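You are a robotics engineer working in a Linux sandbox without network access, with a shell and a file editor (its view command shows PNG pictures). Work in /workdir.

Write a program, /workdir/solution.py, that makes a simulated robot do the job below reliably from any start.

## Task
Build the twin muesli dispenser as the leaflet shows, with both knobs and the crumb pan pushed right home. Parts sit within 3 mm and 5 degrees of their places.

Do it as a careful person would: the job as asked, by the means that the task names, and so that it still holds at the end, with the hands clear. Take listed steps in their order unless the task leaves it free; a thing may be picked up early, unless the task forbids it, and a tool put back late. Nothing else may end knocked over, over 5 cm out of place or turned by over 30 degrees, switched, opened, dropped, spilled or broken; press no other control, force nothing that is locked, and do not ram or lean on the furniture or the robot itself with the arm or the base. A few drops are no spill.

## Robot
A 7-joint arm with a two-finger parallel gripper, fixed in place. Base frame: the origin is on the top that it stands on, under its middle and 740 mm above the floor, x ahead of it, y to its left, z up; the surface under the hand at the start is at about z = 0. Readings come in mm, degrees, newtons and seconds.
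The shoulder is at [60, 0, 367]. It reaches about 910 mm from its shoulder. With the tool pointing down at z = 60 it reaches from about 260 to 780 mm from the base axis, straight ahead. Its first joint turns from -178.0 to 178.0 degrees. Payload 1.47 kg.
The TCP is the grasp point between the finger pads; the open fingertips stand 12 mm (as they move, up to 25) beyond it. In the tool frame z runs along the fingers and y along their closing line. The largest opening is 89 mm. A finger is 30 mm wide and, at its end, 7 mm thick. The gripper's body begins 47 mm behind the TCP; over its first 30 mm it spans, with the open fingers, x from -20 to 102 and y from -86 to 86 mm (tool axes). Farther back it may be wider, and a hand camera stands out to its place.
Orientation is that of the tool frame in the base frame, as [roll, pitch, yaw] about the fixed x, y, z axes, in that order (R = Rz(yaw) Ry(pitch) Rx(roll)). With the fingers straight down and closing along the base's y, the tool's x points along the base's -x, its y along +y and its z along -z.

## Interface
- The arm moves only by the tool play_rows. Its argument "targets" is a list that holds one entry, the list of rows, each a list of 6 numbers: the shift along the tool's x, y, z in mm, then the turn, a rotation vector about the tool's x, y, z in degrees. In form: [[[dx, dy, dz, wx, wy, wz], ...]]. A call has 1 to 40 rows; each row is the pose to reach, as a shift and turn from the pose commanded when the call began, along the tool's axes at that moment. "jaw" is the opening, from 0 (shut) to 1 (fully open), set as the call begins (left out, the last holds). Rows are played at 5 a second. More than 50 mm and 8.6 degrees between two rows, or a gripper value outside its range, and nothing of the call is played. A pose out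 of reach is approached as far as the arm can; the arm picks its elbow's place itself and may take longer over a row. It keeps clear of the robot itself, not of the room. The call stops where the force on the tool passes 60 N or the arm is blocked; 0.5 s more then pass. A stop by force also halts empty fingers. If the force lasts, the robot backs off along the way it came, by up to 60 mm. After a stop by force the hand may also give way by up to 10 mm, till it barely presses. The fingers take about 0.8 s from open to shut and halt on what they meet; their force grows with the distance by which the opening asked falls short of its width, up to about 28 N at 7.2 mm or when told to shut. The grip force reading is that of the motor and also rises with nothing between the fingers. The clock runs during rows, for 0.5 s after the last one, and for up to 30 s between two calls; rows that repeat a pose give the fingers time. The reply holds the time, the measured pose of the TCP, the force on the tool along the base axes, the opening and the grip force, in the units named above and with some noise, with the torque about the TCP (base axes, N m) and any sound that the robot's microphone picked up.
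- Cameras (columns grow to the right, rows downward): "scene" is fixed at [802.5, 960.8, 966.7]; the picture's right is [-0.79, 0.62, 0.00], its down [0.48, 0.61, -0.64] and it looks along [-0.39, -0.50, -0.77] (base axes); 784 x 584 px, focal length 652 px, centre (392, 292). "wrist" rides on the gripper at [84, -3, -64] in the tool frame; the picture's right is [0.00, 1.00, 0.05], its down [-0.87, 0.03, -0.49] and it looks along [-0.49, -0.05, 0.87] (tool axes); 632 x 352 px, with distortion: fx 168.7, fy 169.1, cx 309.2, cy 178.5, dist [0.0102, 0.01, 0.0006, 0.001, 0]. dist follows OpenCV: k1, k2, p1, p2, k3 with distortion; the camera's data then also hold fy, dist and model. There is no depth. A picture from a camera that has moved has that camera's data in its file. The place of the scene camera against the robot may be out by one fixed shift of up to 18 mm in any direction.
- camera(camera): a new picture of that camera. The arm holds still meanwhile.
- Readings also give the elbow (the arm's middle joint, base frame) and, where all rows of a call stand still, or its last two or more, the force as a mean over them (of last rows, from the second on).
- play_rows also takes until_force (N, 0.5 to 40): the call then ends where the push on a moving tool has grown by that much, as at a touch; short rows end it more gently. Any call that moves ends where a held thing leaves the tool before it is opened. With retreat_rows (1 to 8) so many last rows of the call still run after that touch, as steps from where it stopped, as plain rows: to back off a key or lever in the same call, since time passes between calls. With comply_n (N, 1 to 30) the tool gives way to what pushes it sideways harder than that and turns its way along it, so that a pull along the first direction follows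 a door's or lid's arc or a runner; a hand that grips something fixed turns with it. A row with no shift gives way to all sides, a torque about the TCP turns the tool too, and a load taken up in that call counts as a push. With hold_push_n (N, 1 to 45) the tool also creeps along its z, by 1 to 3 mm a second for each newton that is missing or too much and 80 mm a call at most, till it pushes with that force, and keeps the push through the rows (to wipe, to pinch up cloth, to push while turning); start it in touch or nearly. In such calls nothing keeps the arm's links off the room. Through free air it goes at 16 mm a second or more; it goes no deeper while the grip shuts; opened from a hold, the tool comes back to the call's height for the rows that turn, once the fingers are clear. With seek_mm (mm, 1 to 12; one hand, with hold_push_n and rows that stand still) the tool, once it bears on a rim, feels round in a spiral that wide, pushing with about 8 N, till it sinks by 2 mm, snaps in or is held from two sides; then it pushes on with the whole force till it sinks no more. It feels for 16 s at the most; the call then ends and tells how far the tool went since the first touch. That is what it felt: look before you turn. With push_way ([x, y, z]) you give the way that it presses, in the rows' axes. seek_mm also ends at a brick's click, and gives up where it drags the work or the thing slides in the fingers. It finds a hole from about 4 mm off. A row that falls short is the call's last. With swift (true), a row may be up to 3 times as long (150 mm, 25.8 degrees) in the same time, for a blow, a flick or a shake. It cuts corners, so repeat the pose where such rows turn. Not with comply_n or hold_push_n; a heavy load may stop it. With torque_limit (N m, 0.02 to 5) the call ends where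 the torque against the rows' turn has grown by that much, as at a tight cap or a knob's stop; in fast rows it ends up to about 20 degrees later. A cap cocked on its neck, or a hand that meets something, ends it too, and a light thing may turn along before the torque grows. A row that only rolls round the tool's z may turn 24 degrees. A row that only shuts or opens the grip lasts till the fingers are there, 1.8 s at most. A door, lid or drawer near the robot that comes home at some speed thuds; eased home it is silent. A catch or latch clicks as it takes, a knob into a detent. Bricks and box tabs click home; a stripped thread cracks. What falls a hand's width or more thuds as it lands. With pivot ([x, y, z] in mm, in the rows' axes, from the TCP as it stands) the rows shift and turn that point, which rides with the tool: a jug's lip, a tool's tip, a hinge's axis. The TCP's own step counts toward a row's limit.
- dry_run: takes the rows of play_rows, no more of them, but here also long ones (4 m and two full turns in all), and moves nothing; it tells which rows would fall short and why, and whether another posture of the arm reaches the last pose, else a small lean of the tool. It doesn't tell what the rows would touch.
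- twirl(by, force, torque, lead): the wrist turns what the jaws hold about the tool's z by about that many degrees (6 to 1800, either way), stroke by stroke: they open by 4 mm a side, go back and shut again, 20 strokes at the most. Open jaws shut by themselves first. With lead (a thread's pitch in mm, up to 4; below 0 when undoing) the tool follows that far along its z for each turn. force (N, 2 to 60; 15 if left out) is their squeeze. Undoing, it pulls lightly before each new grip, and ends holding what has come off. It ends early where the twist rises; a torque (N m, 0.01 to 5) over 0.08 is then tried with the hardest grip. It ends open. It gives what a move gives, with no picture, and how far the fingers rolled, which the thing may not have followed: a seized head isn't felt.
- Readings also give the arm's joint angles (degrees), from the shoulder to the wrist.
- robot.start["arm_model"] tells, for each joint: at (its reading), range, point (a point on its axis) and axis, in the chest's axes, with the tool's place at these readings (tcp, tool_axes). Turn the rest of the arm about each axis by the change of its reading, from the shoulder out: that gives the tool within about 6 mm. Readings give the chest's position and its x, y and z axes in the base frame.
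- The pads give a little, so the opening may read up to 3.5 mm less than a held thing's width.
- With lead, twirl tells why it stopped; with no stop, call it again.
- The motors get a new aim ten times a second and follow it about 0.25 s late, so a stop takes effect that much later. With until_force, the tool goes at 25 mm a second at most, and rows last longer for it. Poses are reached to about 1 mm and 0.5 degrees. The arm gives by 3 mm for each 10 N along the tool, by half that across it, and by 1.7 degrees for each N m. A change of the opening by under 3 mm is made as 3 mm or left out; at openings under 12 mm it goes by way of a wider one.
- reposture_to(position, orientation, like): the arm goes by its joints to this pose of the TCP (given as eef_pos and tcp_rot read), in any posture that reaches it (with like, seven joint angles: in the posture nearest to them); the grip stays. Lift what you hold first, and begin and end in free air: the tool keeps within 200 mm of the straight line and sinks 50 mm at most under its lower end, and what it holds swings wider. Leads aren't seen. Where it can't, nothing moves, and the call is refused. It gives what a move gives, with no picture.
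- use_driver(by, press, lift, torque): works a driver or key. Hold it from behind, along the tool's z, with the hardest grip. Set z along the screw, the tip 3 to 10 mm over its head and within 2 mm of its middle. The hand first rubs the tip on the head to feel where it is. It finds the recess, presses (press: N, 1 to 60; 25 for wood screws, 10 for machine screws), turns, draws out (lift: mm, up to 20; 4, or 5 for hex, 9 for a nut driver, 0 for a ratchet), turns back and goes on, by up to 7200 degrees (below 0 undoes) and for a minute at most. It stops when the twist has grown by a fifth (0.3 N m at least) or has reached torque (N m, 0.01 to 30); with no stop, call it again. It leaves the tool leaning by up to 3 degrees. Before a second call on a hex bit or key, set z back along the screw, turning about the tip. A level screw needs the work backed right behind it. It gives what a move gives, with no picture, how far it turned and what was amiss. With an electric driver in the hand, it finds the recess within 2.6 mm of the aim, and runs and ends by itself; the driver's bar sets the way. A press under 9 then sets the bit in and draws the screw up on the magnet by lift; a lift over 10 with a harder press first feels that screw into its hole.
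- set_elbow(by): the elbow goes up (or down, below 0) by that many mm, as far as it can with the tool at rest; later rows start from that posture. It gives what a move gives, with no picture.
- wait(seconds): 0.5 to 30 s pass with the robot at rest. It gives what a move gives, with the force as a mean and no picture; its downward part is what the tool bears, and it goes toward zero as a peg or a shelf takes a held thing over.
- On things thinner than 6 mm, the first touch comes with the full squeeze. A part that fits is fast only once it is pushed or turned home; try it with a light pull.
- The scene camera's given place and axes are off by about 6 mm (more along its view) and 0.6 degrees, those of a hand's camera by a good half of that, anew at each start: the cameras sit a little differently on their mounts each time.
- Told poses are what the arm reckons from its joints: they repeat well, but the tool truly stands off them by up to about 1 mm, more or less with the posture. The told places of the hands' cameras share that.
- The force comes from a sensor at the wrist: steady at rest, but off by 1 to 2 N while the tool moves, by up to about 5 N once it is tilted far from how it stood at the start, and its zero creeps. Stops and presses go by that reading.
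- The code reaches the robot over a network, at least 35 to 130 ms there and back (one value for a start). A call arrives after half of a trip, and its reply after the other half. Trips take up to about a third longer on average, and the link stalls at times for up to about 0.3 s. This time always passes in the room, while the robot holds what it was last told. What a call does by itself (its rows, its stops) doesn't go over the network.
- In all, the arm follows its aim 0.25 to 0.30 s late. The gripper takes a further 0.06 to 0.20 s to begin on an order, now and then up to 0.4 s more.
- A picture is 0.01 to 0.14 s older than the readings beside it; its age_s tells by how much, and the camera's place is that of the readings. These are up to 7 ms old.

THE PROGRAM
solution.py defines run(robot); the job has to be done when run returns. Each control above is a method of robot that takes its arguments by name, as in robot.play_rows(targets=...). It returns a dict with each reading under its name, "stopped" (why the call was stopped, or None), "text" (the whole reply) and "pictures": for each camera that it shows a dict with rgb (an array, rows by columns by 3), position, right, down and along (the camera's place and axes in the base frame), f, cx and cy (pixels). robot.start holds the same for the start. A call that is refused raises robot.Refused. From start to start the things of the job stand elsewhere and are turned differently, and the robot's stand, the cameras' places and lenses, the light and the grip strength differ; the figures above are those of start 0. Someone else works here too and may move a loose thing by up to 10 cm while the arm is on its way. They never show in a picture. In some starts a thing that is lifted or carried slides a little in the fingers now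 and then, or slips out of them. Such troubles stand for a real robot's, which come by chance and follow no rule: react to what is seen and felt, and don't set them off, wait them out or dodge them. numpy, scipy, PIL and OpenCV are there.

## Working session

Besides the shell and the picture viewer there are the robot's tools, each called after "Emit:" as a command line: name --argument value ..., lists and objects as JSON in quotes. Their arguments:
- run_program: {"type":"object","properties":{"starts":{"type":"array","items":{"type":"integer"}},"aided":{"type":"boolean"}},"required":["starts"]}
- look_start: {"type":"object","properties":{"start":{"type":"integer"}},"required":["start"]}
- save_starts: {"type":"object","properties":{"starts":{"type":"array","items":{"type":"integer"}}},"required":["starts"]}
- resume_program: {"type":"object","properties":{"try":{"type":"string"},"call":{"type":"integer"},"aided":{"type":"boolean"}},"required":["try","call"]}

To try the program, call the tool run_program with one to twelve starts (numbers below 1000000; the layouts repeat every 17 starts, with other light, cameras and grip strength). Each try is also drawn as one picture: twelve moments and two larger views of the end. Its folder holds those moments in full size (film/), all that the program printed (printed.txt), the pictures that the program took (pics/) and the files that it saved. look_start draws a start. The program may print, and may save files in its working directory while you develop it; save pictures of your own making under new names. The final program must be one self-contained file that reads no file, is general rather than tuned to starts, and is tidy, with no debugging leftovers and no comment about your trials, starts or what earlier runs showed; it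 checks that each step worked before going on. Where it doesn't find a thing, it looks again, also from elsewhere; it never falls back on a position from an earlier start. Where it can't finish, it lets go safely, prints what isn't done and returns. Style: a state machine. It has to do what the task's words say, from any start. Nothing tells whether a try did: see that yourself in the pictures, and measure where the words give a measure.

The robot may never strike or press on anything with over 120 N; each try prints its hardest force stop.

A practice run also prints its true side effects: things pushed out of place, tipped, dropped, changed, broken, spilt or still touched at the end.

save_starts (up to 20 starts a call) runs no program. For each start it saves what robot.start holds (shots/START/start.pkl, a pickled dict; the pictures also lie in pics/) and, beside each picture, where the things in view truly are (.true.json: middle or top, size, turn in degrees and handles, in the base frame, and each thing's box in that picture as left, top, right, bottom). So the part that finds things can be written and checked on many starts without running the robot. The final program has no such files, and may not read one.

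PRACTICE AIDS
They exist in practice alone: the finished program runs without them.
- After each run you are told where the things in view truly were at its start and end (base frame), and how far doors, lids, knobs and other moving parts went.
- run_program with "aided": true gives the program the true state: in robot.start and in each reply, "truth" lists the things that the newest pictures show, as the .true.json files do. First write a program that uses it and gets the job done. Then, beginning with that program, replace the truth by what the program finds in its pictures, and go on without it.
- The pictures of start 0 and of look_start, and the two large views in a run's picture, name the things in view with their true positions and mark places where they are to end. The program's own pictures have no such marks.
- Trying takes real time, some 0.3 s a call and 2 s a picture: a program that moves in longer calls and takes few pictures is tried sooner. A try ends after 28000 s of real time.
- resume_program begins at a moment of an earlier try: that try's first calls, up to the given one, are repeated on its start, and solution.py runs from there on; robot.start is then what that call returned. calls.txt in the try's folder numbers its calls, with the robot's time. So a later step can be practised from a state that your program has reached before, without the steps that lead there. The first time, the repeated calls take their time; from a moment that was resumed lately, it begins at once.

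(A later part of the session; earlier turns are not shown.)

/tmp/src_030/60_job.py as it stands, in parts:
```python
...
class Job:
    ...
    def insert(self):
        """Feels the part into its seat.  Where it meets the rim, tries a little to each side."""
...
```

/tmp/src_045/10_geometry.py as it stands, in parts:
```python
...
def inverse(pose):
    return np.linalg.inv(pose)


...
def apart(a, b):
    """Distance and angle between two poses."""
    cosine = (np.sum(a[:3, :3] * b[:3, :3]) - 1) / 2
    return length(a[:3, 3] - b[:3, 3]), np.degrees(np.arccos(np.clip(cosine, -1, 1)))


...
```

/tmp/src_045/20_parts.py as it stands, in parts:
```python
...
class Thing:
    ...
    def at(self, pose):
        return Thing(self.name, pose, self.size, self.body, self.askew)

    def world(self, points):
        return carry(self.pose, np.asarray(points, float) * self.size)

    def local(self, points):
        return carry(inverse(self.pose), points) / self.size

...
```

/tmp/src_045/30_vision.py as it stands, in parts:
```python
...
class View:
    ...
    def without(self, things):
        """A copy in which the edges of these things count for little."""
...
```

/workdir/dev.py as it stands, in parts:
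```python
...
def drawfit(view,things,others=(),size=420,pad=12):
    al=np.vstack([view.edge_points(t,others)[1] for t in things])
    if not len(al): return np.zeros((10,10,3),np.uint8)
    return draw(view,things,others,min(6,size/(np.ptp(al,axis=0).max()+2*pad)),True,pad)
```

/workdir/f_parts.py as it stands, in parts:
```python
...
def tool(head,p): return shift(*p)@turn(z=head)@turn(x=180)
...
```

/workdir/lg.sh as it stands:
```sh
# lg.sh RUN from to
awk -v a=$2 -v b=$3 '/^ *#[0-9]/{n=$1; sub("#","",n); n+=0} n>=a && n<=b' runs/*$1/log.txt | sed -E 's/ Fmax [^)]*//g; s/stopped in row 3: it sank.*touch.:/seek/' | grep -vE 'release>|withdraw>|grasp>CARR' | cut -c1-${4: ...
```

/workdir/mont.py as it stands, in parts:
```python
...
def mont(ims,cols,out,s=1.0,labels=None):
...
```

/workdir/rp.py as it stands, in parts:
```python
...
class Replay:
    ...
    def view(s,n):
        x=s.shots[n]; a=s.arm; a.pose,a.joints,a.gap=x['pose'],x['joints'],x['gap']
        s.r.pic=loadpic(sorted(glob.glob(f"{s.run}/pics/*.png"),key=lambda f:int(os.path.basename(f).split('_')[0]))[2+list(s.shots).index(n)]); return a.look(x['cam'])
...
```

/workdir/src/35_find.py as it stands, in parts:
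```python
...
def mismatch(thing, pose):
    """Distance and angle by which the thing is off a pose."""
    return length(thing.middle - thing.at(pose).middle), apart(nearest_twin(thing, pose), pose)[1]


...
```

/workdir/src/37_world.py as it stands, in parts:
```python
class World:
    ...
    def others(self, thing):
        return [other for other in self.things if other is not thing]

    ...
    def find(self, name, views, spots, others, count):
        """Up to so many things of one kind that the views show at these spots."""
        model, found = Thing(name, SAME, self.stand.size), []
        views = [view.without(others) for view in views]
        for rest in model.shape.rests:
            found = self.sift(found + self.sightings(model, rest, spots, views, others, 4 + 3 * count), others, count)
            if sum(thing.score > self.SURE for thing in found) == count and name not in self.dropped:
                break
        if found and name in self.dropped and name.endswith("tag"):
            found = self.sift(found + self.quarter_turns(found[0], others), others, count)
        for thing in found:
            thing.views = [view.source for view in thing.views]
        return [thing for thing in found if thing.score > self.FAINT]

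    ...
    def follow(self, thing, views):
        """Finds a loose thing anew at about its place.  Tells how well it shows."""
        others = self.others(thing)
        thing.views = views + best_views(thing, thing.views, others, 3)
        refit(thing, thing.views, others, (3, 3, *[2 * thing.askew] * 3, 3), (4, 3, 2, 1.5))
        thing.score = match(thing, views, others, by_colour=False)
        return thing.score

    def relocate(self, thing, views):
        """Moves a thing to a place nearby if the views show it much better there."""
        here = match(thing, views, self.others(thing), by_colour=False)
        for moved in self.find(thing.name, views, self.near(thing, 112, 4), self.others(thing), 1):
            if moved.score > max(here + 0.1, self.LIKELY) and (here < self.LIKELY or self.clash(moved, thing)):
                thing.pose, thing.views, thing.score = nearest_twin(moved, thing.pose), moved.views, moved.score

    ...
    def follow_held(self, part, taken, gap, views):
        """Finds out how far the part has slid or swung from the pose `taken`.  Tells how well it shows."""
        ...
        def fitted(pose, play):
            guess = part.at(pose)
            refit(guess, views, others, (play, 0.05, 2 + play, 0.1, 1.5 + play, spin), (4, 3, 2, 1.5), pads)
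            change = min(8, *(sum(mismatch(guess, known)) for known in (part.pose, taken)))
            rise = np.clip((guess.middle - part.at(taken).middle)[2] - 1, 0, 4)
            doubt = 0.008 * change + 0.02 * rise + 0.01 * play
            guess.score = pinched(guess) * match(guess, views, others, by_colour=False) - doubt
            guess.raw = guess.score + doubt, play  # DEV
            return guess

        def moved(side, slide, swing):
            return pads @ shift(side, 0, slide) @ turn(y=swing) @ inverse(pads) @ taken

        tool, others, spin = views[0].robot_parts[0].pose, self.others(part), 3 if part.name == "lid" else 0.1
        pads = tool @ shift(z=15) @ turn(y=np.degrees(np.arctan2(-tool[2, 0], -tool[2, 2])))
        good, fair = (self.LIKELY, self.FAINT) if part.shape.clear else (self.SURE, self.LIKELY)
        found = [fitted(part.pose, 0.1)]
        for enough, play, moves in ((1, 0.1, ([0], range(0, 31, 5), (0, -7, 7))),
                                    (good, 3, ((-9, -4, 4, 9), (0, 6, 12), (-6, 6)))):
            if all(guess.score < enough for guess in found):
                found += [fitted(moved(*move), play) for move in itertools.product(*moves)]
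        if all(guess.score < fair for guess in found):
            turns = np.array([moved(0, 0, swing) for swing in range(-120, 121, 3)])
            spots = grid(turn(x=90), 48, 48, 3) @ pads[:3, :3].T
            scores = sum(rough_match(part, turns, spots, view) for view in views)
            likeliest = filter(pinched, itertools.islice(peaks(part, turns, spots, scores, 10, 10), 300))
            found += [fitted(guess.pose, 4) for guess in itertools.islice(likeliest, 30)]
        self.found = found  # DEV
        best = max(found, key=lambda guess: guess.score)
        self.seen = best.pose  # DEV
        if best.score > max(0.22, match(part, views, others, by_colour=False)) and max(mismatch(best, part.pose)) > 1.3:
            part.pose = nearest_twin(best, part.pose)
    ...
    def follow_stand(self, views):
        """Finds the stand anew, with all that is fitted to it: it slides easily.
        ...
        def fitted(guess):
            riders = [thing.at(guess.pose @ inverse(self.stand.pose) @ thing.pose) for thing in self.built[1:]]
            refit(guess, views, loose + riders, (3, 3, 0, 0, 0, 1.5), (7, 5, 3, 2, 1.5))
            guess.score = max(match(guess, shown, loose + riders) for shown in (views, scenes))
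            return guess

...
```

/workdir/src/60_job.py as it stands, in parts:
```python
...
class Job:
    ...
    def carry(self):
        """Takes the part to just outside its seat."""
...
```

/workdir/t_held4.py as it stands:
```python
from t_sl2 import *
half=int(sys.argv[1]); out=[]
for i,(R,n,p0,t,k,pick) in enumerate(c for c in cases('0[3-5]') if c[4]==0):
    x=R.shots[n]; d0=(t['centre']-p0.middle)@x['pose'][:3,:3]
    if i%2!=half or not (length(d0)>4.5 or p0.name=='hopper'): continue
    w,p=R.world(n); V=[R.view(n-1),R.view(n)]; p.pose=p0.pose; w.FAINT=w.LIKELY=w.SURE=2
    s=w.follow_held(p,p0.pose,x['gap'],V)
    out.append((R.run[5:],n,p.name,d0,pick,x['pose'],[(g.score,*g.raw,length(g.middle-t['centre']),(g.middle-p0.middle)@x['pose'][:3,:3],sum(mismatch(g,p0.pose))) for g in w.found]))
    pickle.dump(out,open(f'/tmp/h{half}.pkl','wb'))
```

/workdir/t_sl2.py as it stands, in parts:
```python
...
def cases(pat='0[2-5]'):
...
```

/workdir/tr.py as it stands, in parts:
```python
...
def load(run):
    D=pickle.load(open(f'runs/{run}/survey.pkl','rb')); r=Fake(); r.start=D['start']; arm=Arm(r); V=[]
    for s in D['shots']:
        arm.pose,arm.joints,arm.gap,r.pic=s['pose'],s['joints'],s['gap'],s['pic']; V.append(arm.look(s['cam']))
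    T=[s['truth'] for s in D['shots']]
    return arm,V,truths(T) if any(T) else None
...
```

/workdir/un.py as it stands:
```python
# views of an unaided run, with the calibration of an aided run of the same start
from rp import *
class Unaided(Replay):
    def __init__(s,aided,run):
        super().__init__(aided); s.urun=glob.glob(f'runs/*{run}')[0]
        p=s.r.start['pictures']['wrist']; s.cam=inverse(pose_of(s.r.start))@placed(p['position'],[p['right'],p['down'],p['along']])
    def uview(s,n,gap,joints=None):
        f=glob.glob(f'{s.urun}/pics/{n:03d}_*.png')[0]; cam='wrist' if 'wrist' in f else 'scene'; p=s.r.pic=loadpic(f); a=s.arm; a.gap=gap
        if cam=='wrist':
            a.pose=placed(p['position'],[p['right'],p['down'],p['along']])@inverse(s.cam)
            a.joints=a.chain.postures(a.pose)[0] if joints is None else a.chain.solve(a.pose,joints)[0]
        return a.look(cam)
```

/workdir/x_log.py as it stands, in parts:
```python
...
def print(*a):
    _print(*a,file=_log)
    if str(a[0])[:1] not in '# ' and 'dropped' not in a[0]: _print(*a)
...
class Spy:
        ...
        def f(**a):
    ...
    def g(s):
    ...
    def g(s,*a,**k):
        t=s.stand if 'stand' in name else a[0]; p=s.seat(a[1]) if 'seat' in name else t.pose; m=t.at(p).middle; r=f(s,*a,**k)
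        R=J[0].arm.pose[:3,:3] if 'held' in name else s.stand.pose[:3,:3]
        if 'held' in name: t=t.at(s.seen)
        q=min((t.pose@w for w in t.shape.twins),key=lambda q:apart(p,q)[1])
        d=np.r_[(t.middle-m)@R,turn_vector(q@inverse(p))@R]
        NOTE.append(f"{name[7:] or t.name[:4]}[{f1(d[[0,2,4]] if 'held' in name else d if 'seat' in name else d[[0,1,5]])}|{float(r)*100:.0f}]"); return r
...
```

```bash
cd /workdir && cat > /tmp/r.py <<'EOF'
import pickle,numpy as np
O=pickle.load(open('/tmp/h0.pkl','rb'))+pickle.load(open('/tmp/h1.pkl','rb'))
M=[]
for run,n,name,d0,pick,pose,F in sorted(O,key=lambda o:o[:2]):
    B=[max((f for f in F if f[2]==pl),key=lambda f:f[0],default=(0,0,0,99)) for pl in (.1,3,4)]
    wrong=max([f[0] for f in F if f[2]==4 and f[3]>5]+[0])
    if np.linalg.norm(d0)>4.5 or wrong>B[0][0]-.08 or B[0][3]>3: print(run,n,name,d0.round(),*[f'{b[0]:.2f}/{b[3]:.1f}mm' for b in B],'wrong %.2f'%wrong)
    else: M.append((B[0][0],wrong))
M=np.array(M); print(len(M),np.percentile(M,[0,10,50,90,100],axis=0).round(2).T)
EOF
python3 /tmp/r.py
```

```text
030_start52 133 lid [-4.  1.  4.] 0.61/0.6mm 0.62/1.1mm 0.61/0.8mm wrong 0.24
030_start56 198 muesli tag [ 3. -0. -3.] 0.35/13.1mm 0.37/22.6mm 0.42/36.8mm wrong 0.42
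030_start58 70 pan [-1. -1.  7.] 0.43/3.2mm 0.32/5.8mm 0.41/3.2mm wrong 0.36
030_start58 590 hopper [-1. -0.  3.] 0.38/3.5mm 0.34/2.0mm 0.36/1.0mm wrong 0.25
030_start62 344 chute [ 3. -0.  5.] 0.61/1.2mm 0.49/1.3mm 0.61/1.0mm wrong 0.27
030_start62 661 hopper [0. 0. 5.] 0.39/0.4mm 0.25/3.0mm 0.35/0.4mm wrong 0.21
030_start66 950 hopper [ 0. -0. -1.] 0.44/5.7mm 0.28/9.4mm 0.40/3.0mm wrong 0.27
034_start51 305 granola tag [ 2. -0. -4.] 0.32/4.2mm 0.21/8.8mm 0.49/4.2mm wrong 0.22
034_start55 993 hopper [-48.  -0.  16.] 0.14/50.9mm 0.10/55.4mm 0.18/98.7mm wrong 0.18
036_start76 690 hopper [-0. -2. 24.] 0.33/2.6mm 0.22/12.9mm 0.28/2.7mm wrong 0.26
037_start76 153 hopper [36.  0. 89.] 0.15/91.5mm 0.15/91.9mm 0.41/2.4mm wrong 0.31
038_start76 198 muesli tag [-0. -0.  5.] 0.58/1.7mm 0.58/1.7mm 0.57/1.5mm wrong 0.49
039_start76 796 hopper [-18.  -1.  54.] 0.13/57.0mm 0.06/42.0mm 0.31/0.9mm wrong 0.22
039_start93 465 wheel [-5. -0.  1.] 0.29/15.9mm 0.59/2.3mm 0.60/1.7mm wrong 0.30
040_start73 297 chute [-1.  0.  7.] 0.69/0.5mm 0.65/0.6mm 0.65/0.7mm wrong 0.24
040_start74 678 hopper [ 1.  0. -1.] 0.39/1.2mm 0.26/7.0mm 0.33/7.1mm wrong 0.33
040_start76 156 hopper [47.  1. 71.] 0.15/80.4mm 0.19/75.5mm 0.37/1.7mm wrong 0.26
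040_start76 258 lid [-5. -0.  4.] 0.67/1.3mm 0.66/1.3mm 0.63/1.8mm wrong 0.47
040_start76 427 chute [ 1.  1. 10.] 0.50/1.1mm 0.46/1.0mm 0.48/0.7mm wrong 0.28
040_start93 228 lid [-3.  0.  4.] 0.65/1.5mm 0.63/1.7mm 0.62/1.6mm wrong 0.47
042_start75 591 chute [-1.  0.  5.] 0.62/0.8mm 0.58/3.2mm 0.57/1.9mm wrong 0.30
043_start115 819 hopper [-4. -1.  4.] 0.45/5.4mm 0.37/5.2mm 0.38/2.9mm wrong 0.35
043_start80 147 muesli tag [1. 1. 6.] 0.59/5.3mm 0.56/0.9mm 0.55/0.9mm wrong 0.38
044_start83 322 chute [ 6.  0. 25.] 0.62/2.8mm 0.27/15.0mm 0.59/2.3mm wrong 0.31
044_start83 827 hopper [-3.  0. -1.] 0.31/3.5mm 0.25/2.6mm 0.37/2.0mm wrong 0.26
044_start83 870 hopper [-0.  0.  5.] 0.41/0.7mm 0.27/6.9mm 0.38/0.8mm wrong 0.28
050_start132 148 hopper [ 0. -1.  5.] 0.29/4.9mm 0.14/3.7mm 0.19/1.6mm wrong 0.19
65 [[0.36 0.42 0.45 0.52 0.55]
 [0.2  0.21 0.26 0.34 0.39]]
```

```bash
cd /workdir && export OMP_NUM_THREADS=1 OPENBLAS_NUM_THREADS=1 && cat > /tmp/e.py <<'EOF'
import sys; sys.path.insert(0,'/workdir'); from ed import *
sub(WORLD,'''        good, fair = (self.LIKELY, self.FAINT) if part.shape.clear else (self.SURE, self.LIKELY)
        found = [fitted(part.pose, 0.1)]
''','''        found, good = [fitted(part.pose, 0.1)], self.LIKELY if part.shape.clear else self.SURE
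''')
sub(WORLD,"if all(guess.score < fair for guess in found):","if all(guess.score < self.LIKELY for guess in found):")
EOF
python3 /tmp/e.py; sh lg.sh 034_start55 940 1060; python3 rp.py 034_start55 | tr ' ' '\n' | awk -F: '$1>960 && $1<1000' | tr '\n' ' '
```

```text
#967 search>CHOO wheel:2mm|49 hopper:2mm|39 chute:1mm|48 hopper:1mm|44 missing []  cpu69
#967 choose>APPR == left hopper cost 60 w3 lean 60,30 
#982 approach>GRAS  hopp[-0.2,0.1,0.1|31] hopp[0.1,0.2,0|40] hopp[-0.2,0.3,0|41] cpu10
DROP left hopper
GRASP: dropped
#989 recover>CARR  
#996 carry>LOWE  held[0,0.1,0.1|14] stand[-0.4,0.3,-0.1|67] held[5,8.5,1|19] stand[0,0.2,-0.1|66] stand[-1.4,-0.3,-0.2|63]
#1017 lower>None  creep(None)
LOWER: the hopper does not go in
#1020 recover>CARR  
#1026 carry>LOWE  held[-0.1,-0.2,-0.6|14] stand[1.3,0.2,0.3|68] held[4.7,8.2,0.5|19] stand[0,0,-0.1|67] stand[-1.1,-0.3,-0.2|61]
#1049 lower>None  creep(None)
LOWER: the hopper does not go in
#1052 recover>CARR  
#1057 carry>None  held[0.1,-0.1,0.3|12] stand[1.3,0.3,0.2|67]
CARRY: the arm fell short
#1059 recover>None  
RECOVER: the arm fell short
#1060 recover>CARR  
961:sear* 964:sear 966:sear 967:sear* 973:appr 974:appr* 976:appr 982:appr 992:carr 993:carr* 995:carr 996:carr* 
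```

```bash
cd /workdir && export OMP_NUM_THREADS=1 OPENBLAS_NUM_THREADS=1 && sed -i 's/spots = grid(turn(x=90), 48, 48, 3) @ pads/spots = grid(shift(z=20) @ turn(x=90), 60, 60, 3) @ pads/' src/37_world.py && cat > t_sw2.py <<'EOF'
from un import *
from t_sl2 import cases
ims=[]
for R,n,p0,t,k,pick in cases('034_start55'):
    if n not in (993,996): continue
    x=R.shots[n]; w,p=R.world(n); V=[R.view(n-1),R.view(n)]; p.pose=p0.pose; t0=time.time()
    s=w.follow_held(p,p0.pose,x['gap'],V); g=p.at(w.seen); print(s,g.middle-t['centre'],time.time()-t0,g.local(carry(x['pose'],(0,0,15))))
ims+=[drawfit(v,[g],w.others(p),450,40) for v in V]
U=Unaided('050_start132','049_start132')
n=max(k for k,x in U.shots.items() if k<=772); w,p=U.world(n)
V=[U.uview(k,23) for k in (722,723,725,726,732,733)]; tool=U.arm.pose
w.follow_stand(V[:2]); w.relocate(p,V[:2]); w.follow(p,V); hold=inverse(p.pose)@tool
for a,b in((739,740),(746,747)):
    V=[U.uview(k,3.3) for k in (a,b)]; tool=U.arm.pose; p.pose=taken=tool@inverse(hold)
    print(w.follow_held(p,taken,3.3,V),p.local(carry(tool,(0,0,15))),apart(p.pose,taken))
mont(ims,2,'v/a.png')
EOF
python3 t_sw2.py
```

```text
0.21666088184845114 [-0.97 -0.33 -2.55] 4.268545866012573 [-53.5   23.5  139.98]
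0.26659917581415704 [113.83  -8.32 -16.55] 4.345129013061523 [-53.48  39.05 160.76]
0.2755237380058406 [-19.35  40.75 148.39] (np.float64(147.78667225075964), np.float64(51.225129337605374))
0.2282361803478453 [-19.54  40.75 149.34] (np.float64(147.30333250990196), np.float64(50.69976546125263))
```

View /workdir/v/a.png

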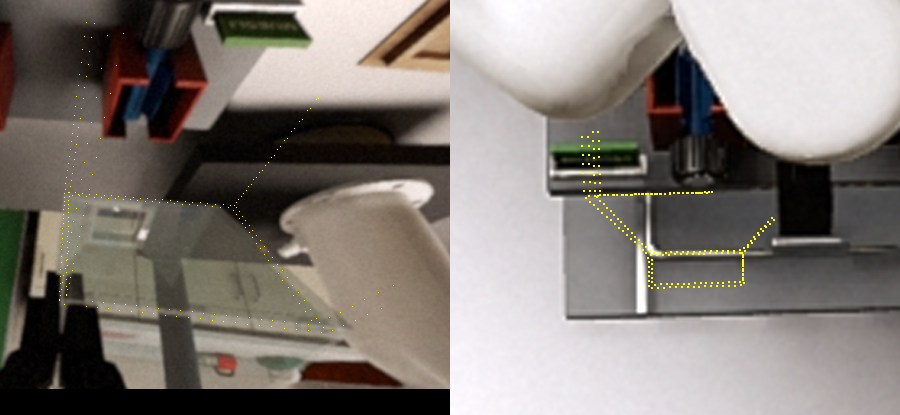

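```bash
cd /workdir && export OMP_NUM_THREADS=1 OPENBLAS_NUM_THREADS=1 && cat > /tmp/e.py <<'EOF'
import sys; sys.path.insert(0,'/workdir'); from ed import *
sub(WORLD,'''            rise = np.clip((guess.middle - part.at(taken).middle)[2] - 1, 0, 4)
''','''            rise = np.clip((guess.middle - part.at(taken).middle)[2] - 1, 0, 4) * (mismatch(guess, taken)[1] < 15)
''')
sub(WORLD,'''            turns = np.array([moved(0, 0, swing) for swing in range(-120, 121, 3)])
''','''            views = [view.without(others) for view in views]
            turns = np.array([moved(0, 0, swing) for swing in range(-120, 121, 3)])
''')
EOF
python3 /tmp/e.py; python3 t_sw2.py;  (python3 t_held4.py 0 & python3 t_held4.py 1; wait); python3 /tmp/r.py | grep -E "hopper|tag|^[0-9]+ \[|^ \["
```

```text
0.2966608818484512 [-0.97 -0.33 -2.55] 4.4935784339904785 [-53.5   23.5  139.98]
0.21375946449433234 [-0.12  0.57 -1.11] 4.366286516189575 [-53.5   20.89 139.41]
0.3315557780559032 [-19.35  40.75 148.39] (np.float64(147.78667225075964), np.float64(51.225129337605374))
0.29037642627672533 [-19.54  40.75 149.34] (np.float64(147.30333250990196), np.float64(50.69976546125263))
030_start56 198 muesli tag [ 3. -0. -3.] 0.35/13.1mm 0.37/22.6mm 0.35/24.6mm wrong 0.35
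030_start58 590 hopper [-1. -0.  3.] 0.38/3.5mm 0.34/2.0mm 0.33/0.8mm wrong 0.23
030_start62 661 hopper [0. 0. 5.] 0.39/0.4mm 0.25/3.0mm 0.34/0.4mm wrong 0.20
030_start66 950 hopper [ 0. -0. -1.] 0.44/5.7mm 0.28/9.4mm 0.36/6.8mm wrong 0.36
034_start51 305 granola tag [ 2. -0. -4.] 0.32/4.2mm 0.21/8.8mm 0.29/28.8mm wrong 0.29
034_start55 993 hopper [-48.  -0.  16.] 0.14/50.9mm 0.10/55.4mm 0.30/2.8mm wrong 0.20
036_start76 690 hopper [-0. -2. 24.] 0.33/2.6mm 0.22/12.9mm 0.26/2.7mm wrong 0.23
037_start76 153 hopper [36.  0. 89.] 0.15/91.5mm 0.15/91.9mm 0.42/2.1mm wrong 0.30
038_start76 198 muesli tag [-0. -0.  5.] 0.58/1.7mm 0.58/1.7mm 0.40/11.5mm wrong 0.40
039_start76 796 hopper [-18.  -1.  54.] 0.13/57.0mm 0.06/42.0mm 0.31/1.2mm wrong 0.21
040_start74 678 hopper [ 1.  0. -1.] 0.39/1.2mm 0.26/7.0mm 0.35/2.9mm wrong 0.31
040_start76 156 hopper [47.  1. 71.] 0.15/80.4mm 0.19/75.5mm 0.33/2.7mm wrong 0.25
043_start115 819 hopper [-4. -1.  4.] 0.45/5.4mm 0.37/5.2mm 0.36/35.6mm wrong 0.36
043_start80 147 muesli tag [1. 1. 6.] 0.59/5.3mm 0.56/0.9mm 0.49/1.0mm wrong 0.36
044_start83 827 hopper [-3.  0. -1.] 0.31/3.5mm 0.25/2.6mm 0.32/2.1mm wrong 0.21
044_start83 870 hopper [-0.  0.  5.] 0.41/0.7mm 0.27/6.9mm 0.35/0.8mm wrong 0.25
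044_start84 701 hopper [-0. -0. -2.] 0.50/2.3mm 0.42/3.0mm 0.45/29.1mm wrong 0.45
050_start132 148 hopper [ 0. -1.  5.] 0.29/4.9mm 0.14/3.7mm 0.21/3.0mm wrong 0.19
64 [[0.36 0.42 0.45 0.52 0.55]
 [0.16 0.19 0.23 0.31 0.37]]
```

```bash
cd /workdir; ls; wc -l src/*; cat src/50_plan.py
```

```text
a.txt
b.txt
base.py
both.sh
build.py
crop.py
dev.py
ed.py
ends.sh
f_more.py
f_parts.py
f_stand.py
judge.py
lg.sh
m14.pkl
mont.py
pics
rp.py
runs
shapefit.py
shots
solution.py
solution_v1.py.txt
src
start0
t.py
t2.py
t3.py
t_chk.py
t_creep.py
t_drops.py
t_drops2.py
t_end.py
t_find.py
t_hb.py
t_held.py
t_held2.py
t_held3.py
t_held4.py
t_hist.py
t_hop.py
t_inhand.py
t_knob.py
t_limb.py
t_mc.py
t_mem.py
t_moves.py
t_pan.py
t_pitch.py
t_plan.py
t_refind.py
t_rev.py
t_seat.py
t_sl.py
t_sl2.py
t_slide.py
t_stand.py
t_stat.py
t_sup.py
t_sv.py
t_sw.py
t_sw2.py
t_whl.py
tr.py
truemounts.pkl
un.py
v
x_aid.py
x_drop.py
x_log.py
x_resume.py
x_sg.py
x_stop.py
x_survey.py
x_t.py
    22 src/00_head.py
   185 src/10_geometry.py
   200 src/20_parts.py
   136 src/25_robot.py
   210 src/30_vision.py
   173 src/35_find.py
   380 src/37_world.py
   106 src/40_arm.py
   458 src/50_plan.py
   551 src/60_job.py
  2421 total
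# --------------------------------------------------------------------------
# Planning grasps and paths
# --------------------------------------------------------------------------

UP = np.array([0.0, 0.0, 1.0])
OVER_ALL = 180  # above this height, the hand passes over any loose thing
HIGH = 340  # and from this one it looks over the table
STAND_OFF = 55  # from here the hand takes its last look at a part

# How the hand comes to a part and leaves it.  `back` leads the empty hand away,
# `legs` the loaded one; `empty` and `loaded` are the (pose, joints) at their free ends.
Visit = namedtuple("Visit", "cost contact opening back legs empty loaded")
# A part is carried to its goal, or else slid there, with the tool going along a `track`.
Plan = namedtuple("Plan", "cost part goal grip take hold pick put track", defaults=[None])


def cost_of(plan):
    return plan.cost if plan else 1000.0


def lean(pose):
    """The tool's angle from straight down."""
    return np.degrees(np.arccos(np.clip(-pose[2, 2], -1, 1)))


def hand_room(body, poses, points):
    """The least distance, up to 10 mm, between the points and the hand at these poses."""
    room = 10.0
    for pose in poses:
        local = carry(inverse(pose), points)
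        local = local[((local > body.corners.min(0) - room) & (local < body.corners.max(0) + room)).all(1)]
        near = sum(((local > solid.min(0) - room) & (local < solid.max(0) + room)).all(1)
                   for solid in body.solids)
        room = body.distance(local[near > 0]).min(initial=room)
        if room < 0:
            break
    return room


def swings(part, hold):
    """The held part in the tool's frame; if it sticks out far, also as it may swing down between the pads."""
    held = part.at(inverse(hold))
    x, _, z = held.middle
    angles = np.linspace(0, -np.degrees(np.arctan2(x, z)), 4 if abs(x) > 45 else 1)
    return [held.at(turn(y=angle) @ held.pose) for angle in angles]


def to_segment(points, a, b):
    share = np.clip(np.sum((points - a) * (b - a), -1) / length(b - a) ** 2, 0, 1)
    return length(points - a - share[..., None] * (b - a))


class Planner:
    """Plans among a fixed set of obstacles."""

    PEDESTAL_SKIN = PEDESTAL.body.skin(10)

    def __init__(self, arm, things, table):
        self.chain, self.lens, self.things, self.table = arm.chain, arm.lens, things, table
        self.points = np.vstack([self.PEDESTAL_SKIN] + [thing.world(thing.shape.bounds) for thing in things])
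        self.tree = cKDTree(self.points, balanced_tree=False)
        self.visits = {}  # those that have been worked out so far

    def hand_room(self, poses, gap):
        body = hand_body(round(gap), self.lens)
        lowest = min(carry(pose, body.corners)[:, 2].min() for pose in poses)
        near = self.points[length(self.points - poses[0][:3, 3]) < 380 + length((poses[-1] - poses[0])[:2, 3])]
        return min(lowest - self.table + 1.5, hand_room(body, poses, near))

    def room(self, points, limit):
        """The least distance, up to the limit, from the points to any obstacle."""
        points = points.reshape(-1, 3)
        return min(limit, self.tree.query(points, distance_upper_bound=limit)[0].min(),
                   points[:, 2].min() - self.table)

    def arm_room(self, joints, riders):
        """The room around the limbs in these postures, and between them and what rides on the tool."""
        limbs, shoulder = self.chain.limbs(joints), self.chain.shoulder
        rooms = [self.room(np.linspace(a, b, 7), radius + 40) - radius for a, b, radius in limbs]
        riders = self.riding(joints, thinned(riders, 200))
        rooms.append(to_segment(riders, shoulder * (1, 1, 0), shoulder).min() - 55)
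        rooms.append(to_segment(riders, shoulder, limbs[0][1][:, None]).min() - 45)
        return min(rooms)

    def riding(self, joints, points):
        tools = self.chain.place(joints)[0]
        return points @ tools[:, :3, :3].swapaxes(1, 2) + tools[:, None, :3, 3]

    def riders(self, gap, part, hold):
        """Points of the hand and of the part that it holds, if any, in the tool's frame."""
        load = [] if hold is None else [thing.world(thinned(part.shape.skin, 300)) for thing in swings(part, hold)]
        return np.vstack([hand_skin(round(gap), self.lens), *load])

    def route(self, start, end, riders):
        """Postures that lead safely from one to the other."""
        def room(joints):
            points = self.riding(joints, riders)
            return min(self.room(points, 40), self.arm_room(joints, riders),
                       30 + points[..., 2].min() - lowest)

        lowest = min(self.table + OVER_ALL, self.riding(np.array([start, end]), riders)[..., 2].min() - 10)
        at_ends = room(np.array([start, end]))
        best, enough = (min(4, at_ends - 3), None), min(28, at_ends - 3)
        for stops in self.detours(start, end):
            stops = [start, *stops, end]
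            least = min(room(np.linspace(a, b, int(np.abs(b - a) @ (4, 4, 2, 3, 1, 2, 1) / 11) + 2))
                        for a, b in zip(stops, stops[1:]))
            if least > best[0]:
                best = least, stops[1:]
                if least >= enough:
                    break
        return best[1]

    def detours(self, start, end):
        """Ever higher stops between two postures."""
        yield []
        for height in (260, 340, 420, 500, 580):
            stops = []
            for joints in (start, end):
                pose = self.chain.place(joints)[0]
                radius = np.clip(length((pose[:3, 3] - self.chain.shoulder)[:2]), 320, 600)
                pose[:3, 3] = self.chain.around(self.chain.bearing(pose[:3, 3]), radius,
                                                max(height, pose[2, 3]))[:3, 3]
                raised, reached = self.chain.solve(pose, joints)
                if reached:
                    stops.append(raised)
                    yield [raised]
            yield stops
        for arch in ((-5, 0, 115, 0, 70), (-5, 0, 95, 0, 90), (5, 0, 65, 0, 110)):
            stops = [np.array([joints[0], *arch, joints[6]]) for joints in (start, end)]
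            yield from ([stops[0]], [stops[1]], stops)

    def posture(self, contact, paths, gap):
        """The best posture at `contact` that can follow all the paths: its cost, and where each ends."""
        best, riders = (np.inf, None), hand_skin(round(gap), self.lens)
        for joints in self.chain.postures(contact):
            cost, ends, passed = self.chain.strain(joints), [], [joints]
            for path, least in paths:
                postures = self.chain.follow(path, joints) if cost < best[0] else []
                if len(postures) < least:
                    break
                cost += 3 * (len(path) - len(postures))
                ends.append((path[len(postures) - 1], postures[-1]))
                passed += postures
            else:
                room = self.arm_room(np.array(passed), riders)
                cost += 0.06 * max(0, 30 - room) ** 2
                if room > 5 and cost < best[0]:
                    best = cost, ends
        return best

    def viewpoint(self, pose):
        """The same for the open hand at one pose."""
        return self.posture(pose, [([pose], 1)], WIDEST)

    @staticmethod
    def way_out(contact, legs, rise):
        """Poses that lead from a contact along some legs and then up, and how many of them are a must."""
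        path = [contact]
        for leg in legs:
            path += between(path[-1], shift(*leg) @ path[-1], 14)
        return path[1:] + between(path[-1], shift(z=rise) @ path[-1], 28), len(path)

    def lift(self, part):
        """The legs along which a part comes clear: straight up, or else out from under something."""
        skin = part.world(thinned(part.shape.skin, 300))
        near = [thing for thing in [PEDESTAL, *self.things]
                if length((thing.middle - part.middle)[:2]) < thing.body.radius + part.body.radius + 100]
        options = [np.array([30 * UP])] + [np.array([rise * UP, turn(z=heading(part.pose) + angle)[:3, 0] * reach])
                                           for reach in (25, 60, 120) for rise in (12, 0.5) for angle in range(0, 360, 45)]
        for legs in options:
            points = np.vstack([skin + pose[:3, 3] for pose in self.way_out(SAME, [*legs, 150 * UP], 1)[0]])
            if all(thing.body.distance(thing.local(points)).min() > -2.5 for thing in near):
                return legs
        return options[0]

    def visit(self, part, grasp, width, legs):
        """How to take or leave the part where it is.  With it, the hand moves along the legs."""
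        contact = part.pose @ grasp
        if not self.chain.postures(contact):
            return None
        foot = min(thing.at(contact @ thing.pose).foot for thing in swings(part, grasp))
        loaded = self.way_out(contact, legs, max(45, OVER_ALL + self.table - foot - legs[:, 2].sum()))
        room = self.hand_room([contact] + loaded[0], width)
        if room < 1.5:
            return None
        options, skin = [], part.world(part.shape.skin)
        for (spare, cost), back in itertools.product(((20, 0), (13, 3), (7, 10), (30, 5)), (-contact[:3, 2], UP)):
            opening, back = min(width + spare, WIDEST), back * STAND_OFF
            empty = self.way_out(contact, [back], max(30, OVER_ALL + 20 + self.table - contact[2, 3] - back[2]))
            poses = [contact] + empty[0]
            if hand_room(hand_body(round(opening), self.lens), poses[:5], skin) > 2.5:
                least = min(room, self.hand_room(poses, opening))
                if least > 1.5:
                    options.append((cost + max(0, 7 - least) ** 2, opening, back, empty))
                if least >= min(room, 7):
                    break
        for cost, opening, back, empty in sorted(options, key=lambda option: option[0]):
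            strain, ends = self.posture(contact, (empty, loaded), opening)
            if ends:
                return Visit(cost + strain, contact, opening, back, legs, *ends)
        return None

    @staticmethod
    def grasps(part, grips, skews=(0,)):
        """Each way to grip the part as it lies: (cost, grip, tool pose to take it, to hold it).

        The poses are in the part's frame.  They differ where the pads come at it
        askew, so that it turns square to them as it is lifted.
        """
        found = {}
        for grip, twin, angle, flip, skew in itertools.product(
                grips, part.shape.twins, range(-180, 180, 15), (SAME, HALF_TURN), skews):
            frame = part.at(twin).frame(grip.frame) @ turn(y=angle) @ shift(x=12 * grip.shallow * np.sign(angle)) @ flip
            firm = grip.span == 180 and not grip.shallow
            if lean(part.pose @ frame) < 65 and abs(angle) <= grip.span and (firm or not skew):
                grip = grip._replace(width=grip.width * part.size)
                for rank, bite in enumerate(grip.bites):
                    depth = shift(z=bite * part.size - fingertip(grip.width))
                    take = frame @ turn(x=skew) @ depth
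                    found[tuple(take.round(2).flat)] = grip.cost + 8 * rank + 2 * abs(skew), grip, take, frame @ depth
        return found.values()

    def transfer(self, part, goals, legs, shunned, skews=(0,)):
        """The best plan that takes the part to one of the goals, avoiding the shunned tool poses."""
        def unease(pose):
            repeats = sum(max(apart(pose, other)) < 5 for other in shunned)
            return (lean(pose) / 11) ** 2 + 15 * max(0, -pose[2, 0]) + 40 * repeats

        def visit(pose, grasp, width, way):
            key = tuple(np.concatenate([pose @ grasp, part.at(pose).middle, way], axis=None).round(2))
            if key not in self.visits:
                self.visits[key] = self.visit(part.at(pose), grasp, width, way)
            return self.visits[key]

        options, best, lift = [], None, self.lift(part)
        for cost, grip, take, hold in self.grasps(part, part.shape.grips, skews):
            cost += unease(part.pose @ take)
            for goal in goals:
                if lean(goal @ hold) < 80:
                    blind = 30 * max(0, -(goal @ hold)[:2, 0] @ unit(legs[0])[:2])
                    options.append((cost + unease(goal @ hold) + blind, goal, grip, take, hold))
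        for cost, goal, grip, take, hold in sorted(options, key=lambda option: option[0]):
            if cost + 3 >= cost_of(best):
                break
            pick = visit(part.pose, take, grip.width, lift)
            put = cost + cost_of(pick) < cost_of(best) and visit(goal, hold, grip.width, legs)
            if cost + cost_of(pick) + cost_of(put) < cost_of(best):
                best = Plan(cost + pick.cost + put.cost, part, goal, grip, take, hold, pick, put)
        return best

    def lowered(self, plan):
        """The same plan with the part carried no higher than its way calls for."""
        def at_height(visit, height):
            pose = shift(z=height - visit.loaded[0][2, 3]) @ visit.loaded[0]
            return visit._replace(loaded=(pose, self.chain.solve(pose, visit.loaded[1])[0]))

        def room(joints):
            return min(self.room(self.riding(joints, riders), 40), self.arm_room(joints, riders))

        visits, riders = (plan.pick, plan.put), self.riders(plan.grip.width, plan.part, plan.hold)
        for height in np.arange(max(visit.contact[2, 3] + visit.legs[:, 2].sum() for visit in visits) + 12,
                                min(visit.loaded[0][2, 3] for visit in visits) - 50, 20):
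            pick, put = (at_height(visit, height) for visit in visits)
            joints = np.linspace(pick.loaded[1], put.loaded[1], 60)
            if room(joints) > np.clip(room(joints[[0, -1]]) - 2, 20, 30):
                return plan._replace(pick=pick, put=put)
        return plan

    def tracks(self, part, spots):
        """Lists of poses through which the part can slide to an open place among these spots, the shortest first."""
        pivot, queue, seen = shift(*part.middle), [(0, (0, 0, 0), -np.inf, [])], {(0, 0, 0)}
        while queue and queue[0][0] < 900:
            cost, (x, y, angle), before, poses = heapq.heappop(queue)
            thing = part.at(shift(x, y) @ pivot @ turn(z=angle) @ inverse(pivot) @ part.pose)
            near = self.points[self.tree.query_ball_point(thing.middle, part.body.radius + 30)]
            room = part.body.distance(thing.local(near)).min(initial=40 - length((spots - thing.middle)[:, :2]).min())
            if room < min(before + 1, 7):
                continue
            if room > 12 and x % 30 == y % 30 == (x + y + angle) % 45 == 0:
                yield poses + [thing.pose]
            for stroke in itertools.product((0, -15, 15), repeat=3):
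                node = tuple(np.add((x, y, angle), stroke))
                if node not in seen and abs(node[2]) <= 180:
                    seen.add(node)
                    effort = length(stroke) * (1 + max(0, 20 - room) / 10)
                    heapq.heappush(queue, (cost + effort, node, room, poses + [thing.pose]))

    def slide(self, part, poses):
        """The best plan by which the open fingertips bear on the part and slide it through the poses."""
        best, skin = None, part.world(part.shape.skin)
        for cost, grip, take, _ in self.grasps(part, part.shape.presses):
            contacts = poses[0] @ take, poses[-1] @ take
            cost += (lean(contacts[0]) / 11) ** 2
            if cost < cost_of(best) and hand_room(hand_body(round(grip.width), self.lens), contacts[:1], skin) > 1:
                track = [pose for a, b in zip(poses, poses[1:]) for pose in between(a @ take, b @ take, 8, 5)]
                down, (up, least) = (self.way_out(contact, [STAND_OFF * UP], 70) for contact in contacts)
                strain, ends = self.posture(contacts[0], (down, (track + up, len(track) + least)), grip.width)
                if cost + strain < cost_of(best) and self.hand_room(down[0] + track + up, grip.width) > 8:
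                    pick, put = (Visit(0, contact, grip.width, STAND_OFF * UP, [], end, end)
                                 for contact, end in zip(contacts, ends))
                    best = Plan(cost + strain, part, poses[-1], grip, take, take, pick, put, track)
        return best

    def push(self, point, stroke):
        """How the shut fingertips can come to a point and push it on by a level stroke."""
        way, options = unit(stroke), []
        for side, tilt, roll in itertools.product((0, -20, 20, -40, 40), (10, 20, 30, 45, 60), (0, 90, 180, 270)):
            tool = turn(z=np.degrees(np.arctan2(way[1], way[0])) + side) @ turn(y=-tilt) @ DOWN @ turn(z=roll)
            corners = carry(tool, np.vstack(finger_solids(0)))
            foremost = corners[corners @ way > (corners @ way).max() - 0.1].mean(0)
            if foremost @ tool[:3, 2] > fingertip(0) - 5:
                options.append((abs(side) + tilt / 2, shift(*point - foremost) @ tool))
        best = None
        for cost, contact in sorted(options, key=lambda option: option[0]):
            ahead = between(contact, shift(*stroke) @ contact, 14)
            empty = self.way_out(contact, [-15 * way], max(60, OVER_ALL + 20 + self.table - contact[2, 3]))
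            room = self.hand_room(ahead + [contact] + empty[0], 0) if cost < cost_of(best) else 0
            if room > 3:
                strain, ends = self.posture(contact, (empty, (ahead, len(ahead))), 0)
                cost += strain + max(0, 9 - room) ** 2
                if cost < cost_of(best):
                    best = Visit(cost, contact, 0, -15 * way, [stroke], *ends)
        return best

    def lookouts(self, subject, count, joints):
        """(Pose, joints) for close looks at a thing from different sides."""
        options, chosen, point = [], [], subject.middle
        others = [thing for thing in self.things if thing is not subject and not thing.shape.clear]
        for side, distance, roll in itertools.product(range(0, 360, 30), (170, 250, 320), (0, 90, -90, 180)):
            sight = shift(*point) @ turn(z=side) @ turn(y=33) @ shift(z=distance) @ DOWN
            pose = sight @ turn(z=roll) @ turn(y=18) @ shift(*np.negative(self.lens))
            hand = carry(pose, hand_skin(round(WIDEST), self.lens))
            if (hand[:, 2].min() > self.table + OVER_ALL and self.room(hand, 40) > 35
                    and not any(thing.hides(point[None] + 25 * UP, sight[:3, 3]) for thing in others)):
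                cost, ends = self.viewpoint(pose)
                if ends:
                    options.append((cost + distance / 4, side, ends[0]))
        while options and len(chosen) < count:
            _, side, end = min(options, key=lambda option: (
                option[0] + np.abs(option[2][1] - joints).max() / 15
                + sum(max(0, 100 - abs(wrap(option[1] - other))) for other, _ in chosen)))
            chosen.append((side, end))
            joints = end[1]
        return [end for _, end in chosen]


class Strategy:
    """Decides which part is moved next, and where to."""

    EASY, HARD = 68, 160  # costs of plans

    def __init__(self, arm, world):
        self.arm, self.world = arm, world
        self.shunned = []  # tool poses at which something went wrong
        self.cleared = []  # poses of parts that will stay within reach

    def planner(self, without=None, things=None):
        things = [thing for thing in things or self.world.things if thing is not without]
        return Planner(self.arm, things, self.world.table)

    def fitting(self, part, step, planner, skews=(0,)):
        return planner.transfer(part, self.world.goals(step), self.world.legs(step), self.shunned, skews)

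    def at_its_turn(self, part, step):
        """A planner for the time when all else up to this kind of part is fitted."""
        last = max(k for k, other in enumerate(STEPS) if other.part == part.name)
        fitted = [Thing(other.part, self.world.seat(other), part.size)
                  for other in STEPS[:last + 1] if other is not step]
        gone = {thing.name for thing in fitted} - {part.name}
        return self.planner(part, fitted + [thing for thing in self.world.things if thing.name not in gone])

    def free_places(self, part, planner):
        """The part at places where it has room and is easy to reach: lists of it in several turns, the best first."""
        def places(thing):
            outline = thing.world(thinned(thing.shape.skin, 150))[:, :2]
            spots, chosen = self.world.table_spots(outline), []
            room = obstacles.query(spots[:, None, :2] + outline, distance_upper_bound=90)[0].min(1, initial=90)
            worth = room - np.abs(length((spots - self.arm.chain.shoulder)[:, :2]) - 430) / 4
            for k in np.argsort(-worth):
                if room[k] > 18 and all(length(spots[k] - spot) > 90 for spot in chosen):
                    chosen.append(spots[k])
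            return [thing.at(shift(*spot) @ thing.pose) for spot in chosen[:5]]

        obstacles = cKDTree(np.unique(planner.points[:, :2] // 3, axis=0) * 3 + 1.5)
        for rest in part.shape.rests:
            for things in itertools.zip_longest(*[places(part.at(pose)) for pose in resting_turns(part, rest, 45)]):
                yield [thing for thing in things if thing]

    def parking(self, part, step, limits):
        """A plan that sets the part down where its step will cost less than the first limit that can be met."""
        now, later = self.planner(part), self.at_its_turn(part, step)
        for limit in limits:
            for places in self.free_places(part, now):
                goals = [thing.pose @ twin for thing in places
                         if cost_of(self.fitting(thing, step, later)) < limit for twin in part.shape.twins]
                plan = now.transfer(part, goals, self.world.legs(None), self.shunned, (0, -15, 15))
                if plan:
                    return plan
        return None

    def sliding(self, part, step):
        """A plan that slides a lying part along the table to where its step will be easy."""
        if not Planner.grasps(part, part.shape.presses):
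            return None
        now, later = self.planner(part), self.at_its_turn(part, step)
        tracks = itertools.islice(now.tracks(part, self.world.table_spots(circle(40, 0)[:, :2])), 1, 300)
        costed = ((cost_of(self.fitting(part.at(poses[-1]), step, later)), poses) for poses in tracks)
        easy = itertools.islice(((cost + 2 * len(poses), poses) for cost, poses in costed if cost < self.EASY), 10)
        plans = (now.slide(part, poses) for _, poses in sorted(easy, key=lambda option: option[0]))
        return next(filter(None, plans), None)

    def setting_down(self, plan, hold):
        """The plan with another goal for the held part: where it was, or else wherever it can lie as it is held."""
        part, planner, origin = plan.part, self.planner(plan.part), plan.pick.contact @ inverse(plan.take)
        options = [(origin, plan.pick.legs)] + [(thing.pose @ twin, self.world.legs(None)) for places
                                                in self.free_places(part, planner) for thing in places
                                                for twin in part.shape.twins]
        for limit, (goal, legs) in itertools.product((40, 70), options):
            if max(apart(goal, plan.goal)) > 10 and lean(goal @ hold) < (70 if goal is origin else limit):
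                put = planner.visit(part.at(goal), hold, plan.grip.width, legs)
                if put:
                    return plan._replace(goal=goal, put=put)
        return plan._replace(goal=origin, put=plan.pick)

    def next_move(self, steps):
        """The next plan with its step; without one if it only moves a part to a better place."""
        for step in steps if "crumb pan" in self.world.seated else []:
            for part in self.world.loose(step.part) if step.part in ("hopper", "lid") else []:
                if step.part != steps[0].part and not any(max(apart(part.pose, pose)) < 12 for pose in self.cleared):
                    self.cleared.append(part.pose)
                    if cost_of(self.fitting(part, step, self.at_its_turn(part, step))) > self.EASY:
                        plan = self.sliding(part, step) or self.parking(part, step, [self.EASY])
                        if plan:
                            return plan, None

        due, parts = [step for step in steps if step.part == steps[0].part], self.world.loose(steps[0].part)
        if not parts:
            return None, None
        plans = [[self.fitting(part, step, planner) for step in due]
                 for part, planner in zip(parts, map(self.planner, parts))]
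        pairings = [[(plans[k][j], due[j]) for k, j in zip(order, range(len(due)))]
                    for order in itertools.permutations(range(len(parts)))]
        pairing = min(pairings, key=lambda pairs: sum(cost_of(plan) for plan, _ in pairs))
        plan, step = min(pairing, key=lambda pair: cost_of(pair[0]))
        if plan:
            return plan, step
        return next((move for move in self.makeshifts(parts, steps) if move[0]), (None, None))

    def makeshifts(self, parts, steps):
        """Moves for parts that do not fit as they lie: moving one, taking it askew, making room."""
        for part in parts:
            yield self.sliding(part, steps[0]) or self.parking(part, steps[0], [self.EASY, self.HARD]), None
        for part in parts:
            yield self.fitting(part, steps[0], self.planner(part), (-15, 15, -30, 30)), steps[0]
        for other, step in {other: step for step in steps for other in self.world.loose(step.part)}.items():
            if other not in parts and any(length(part.middle - other.middle) < 200 for part in parts):
                yield self.parking(other, step, [self.EASY]), None
```

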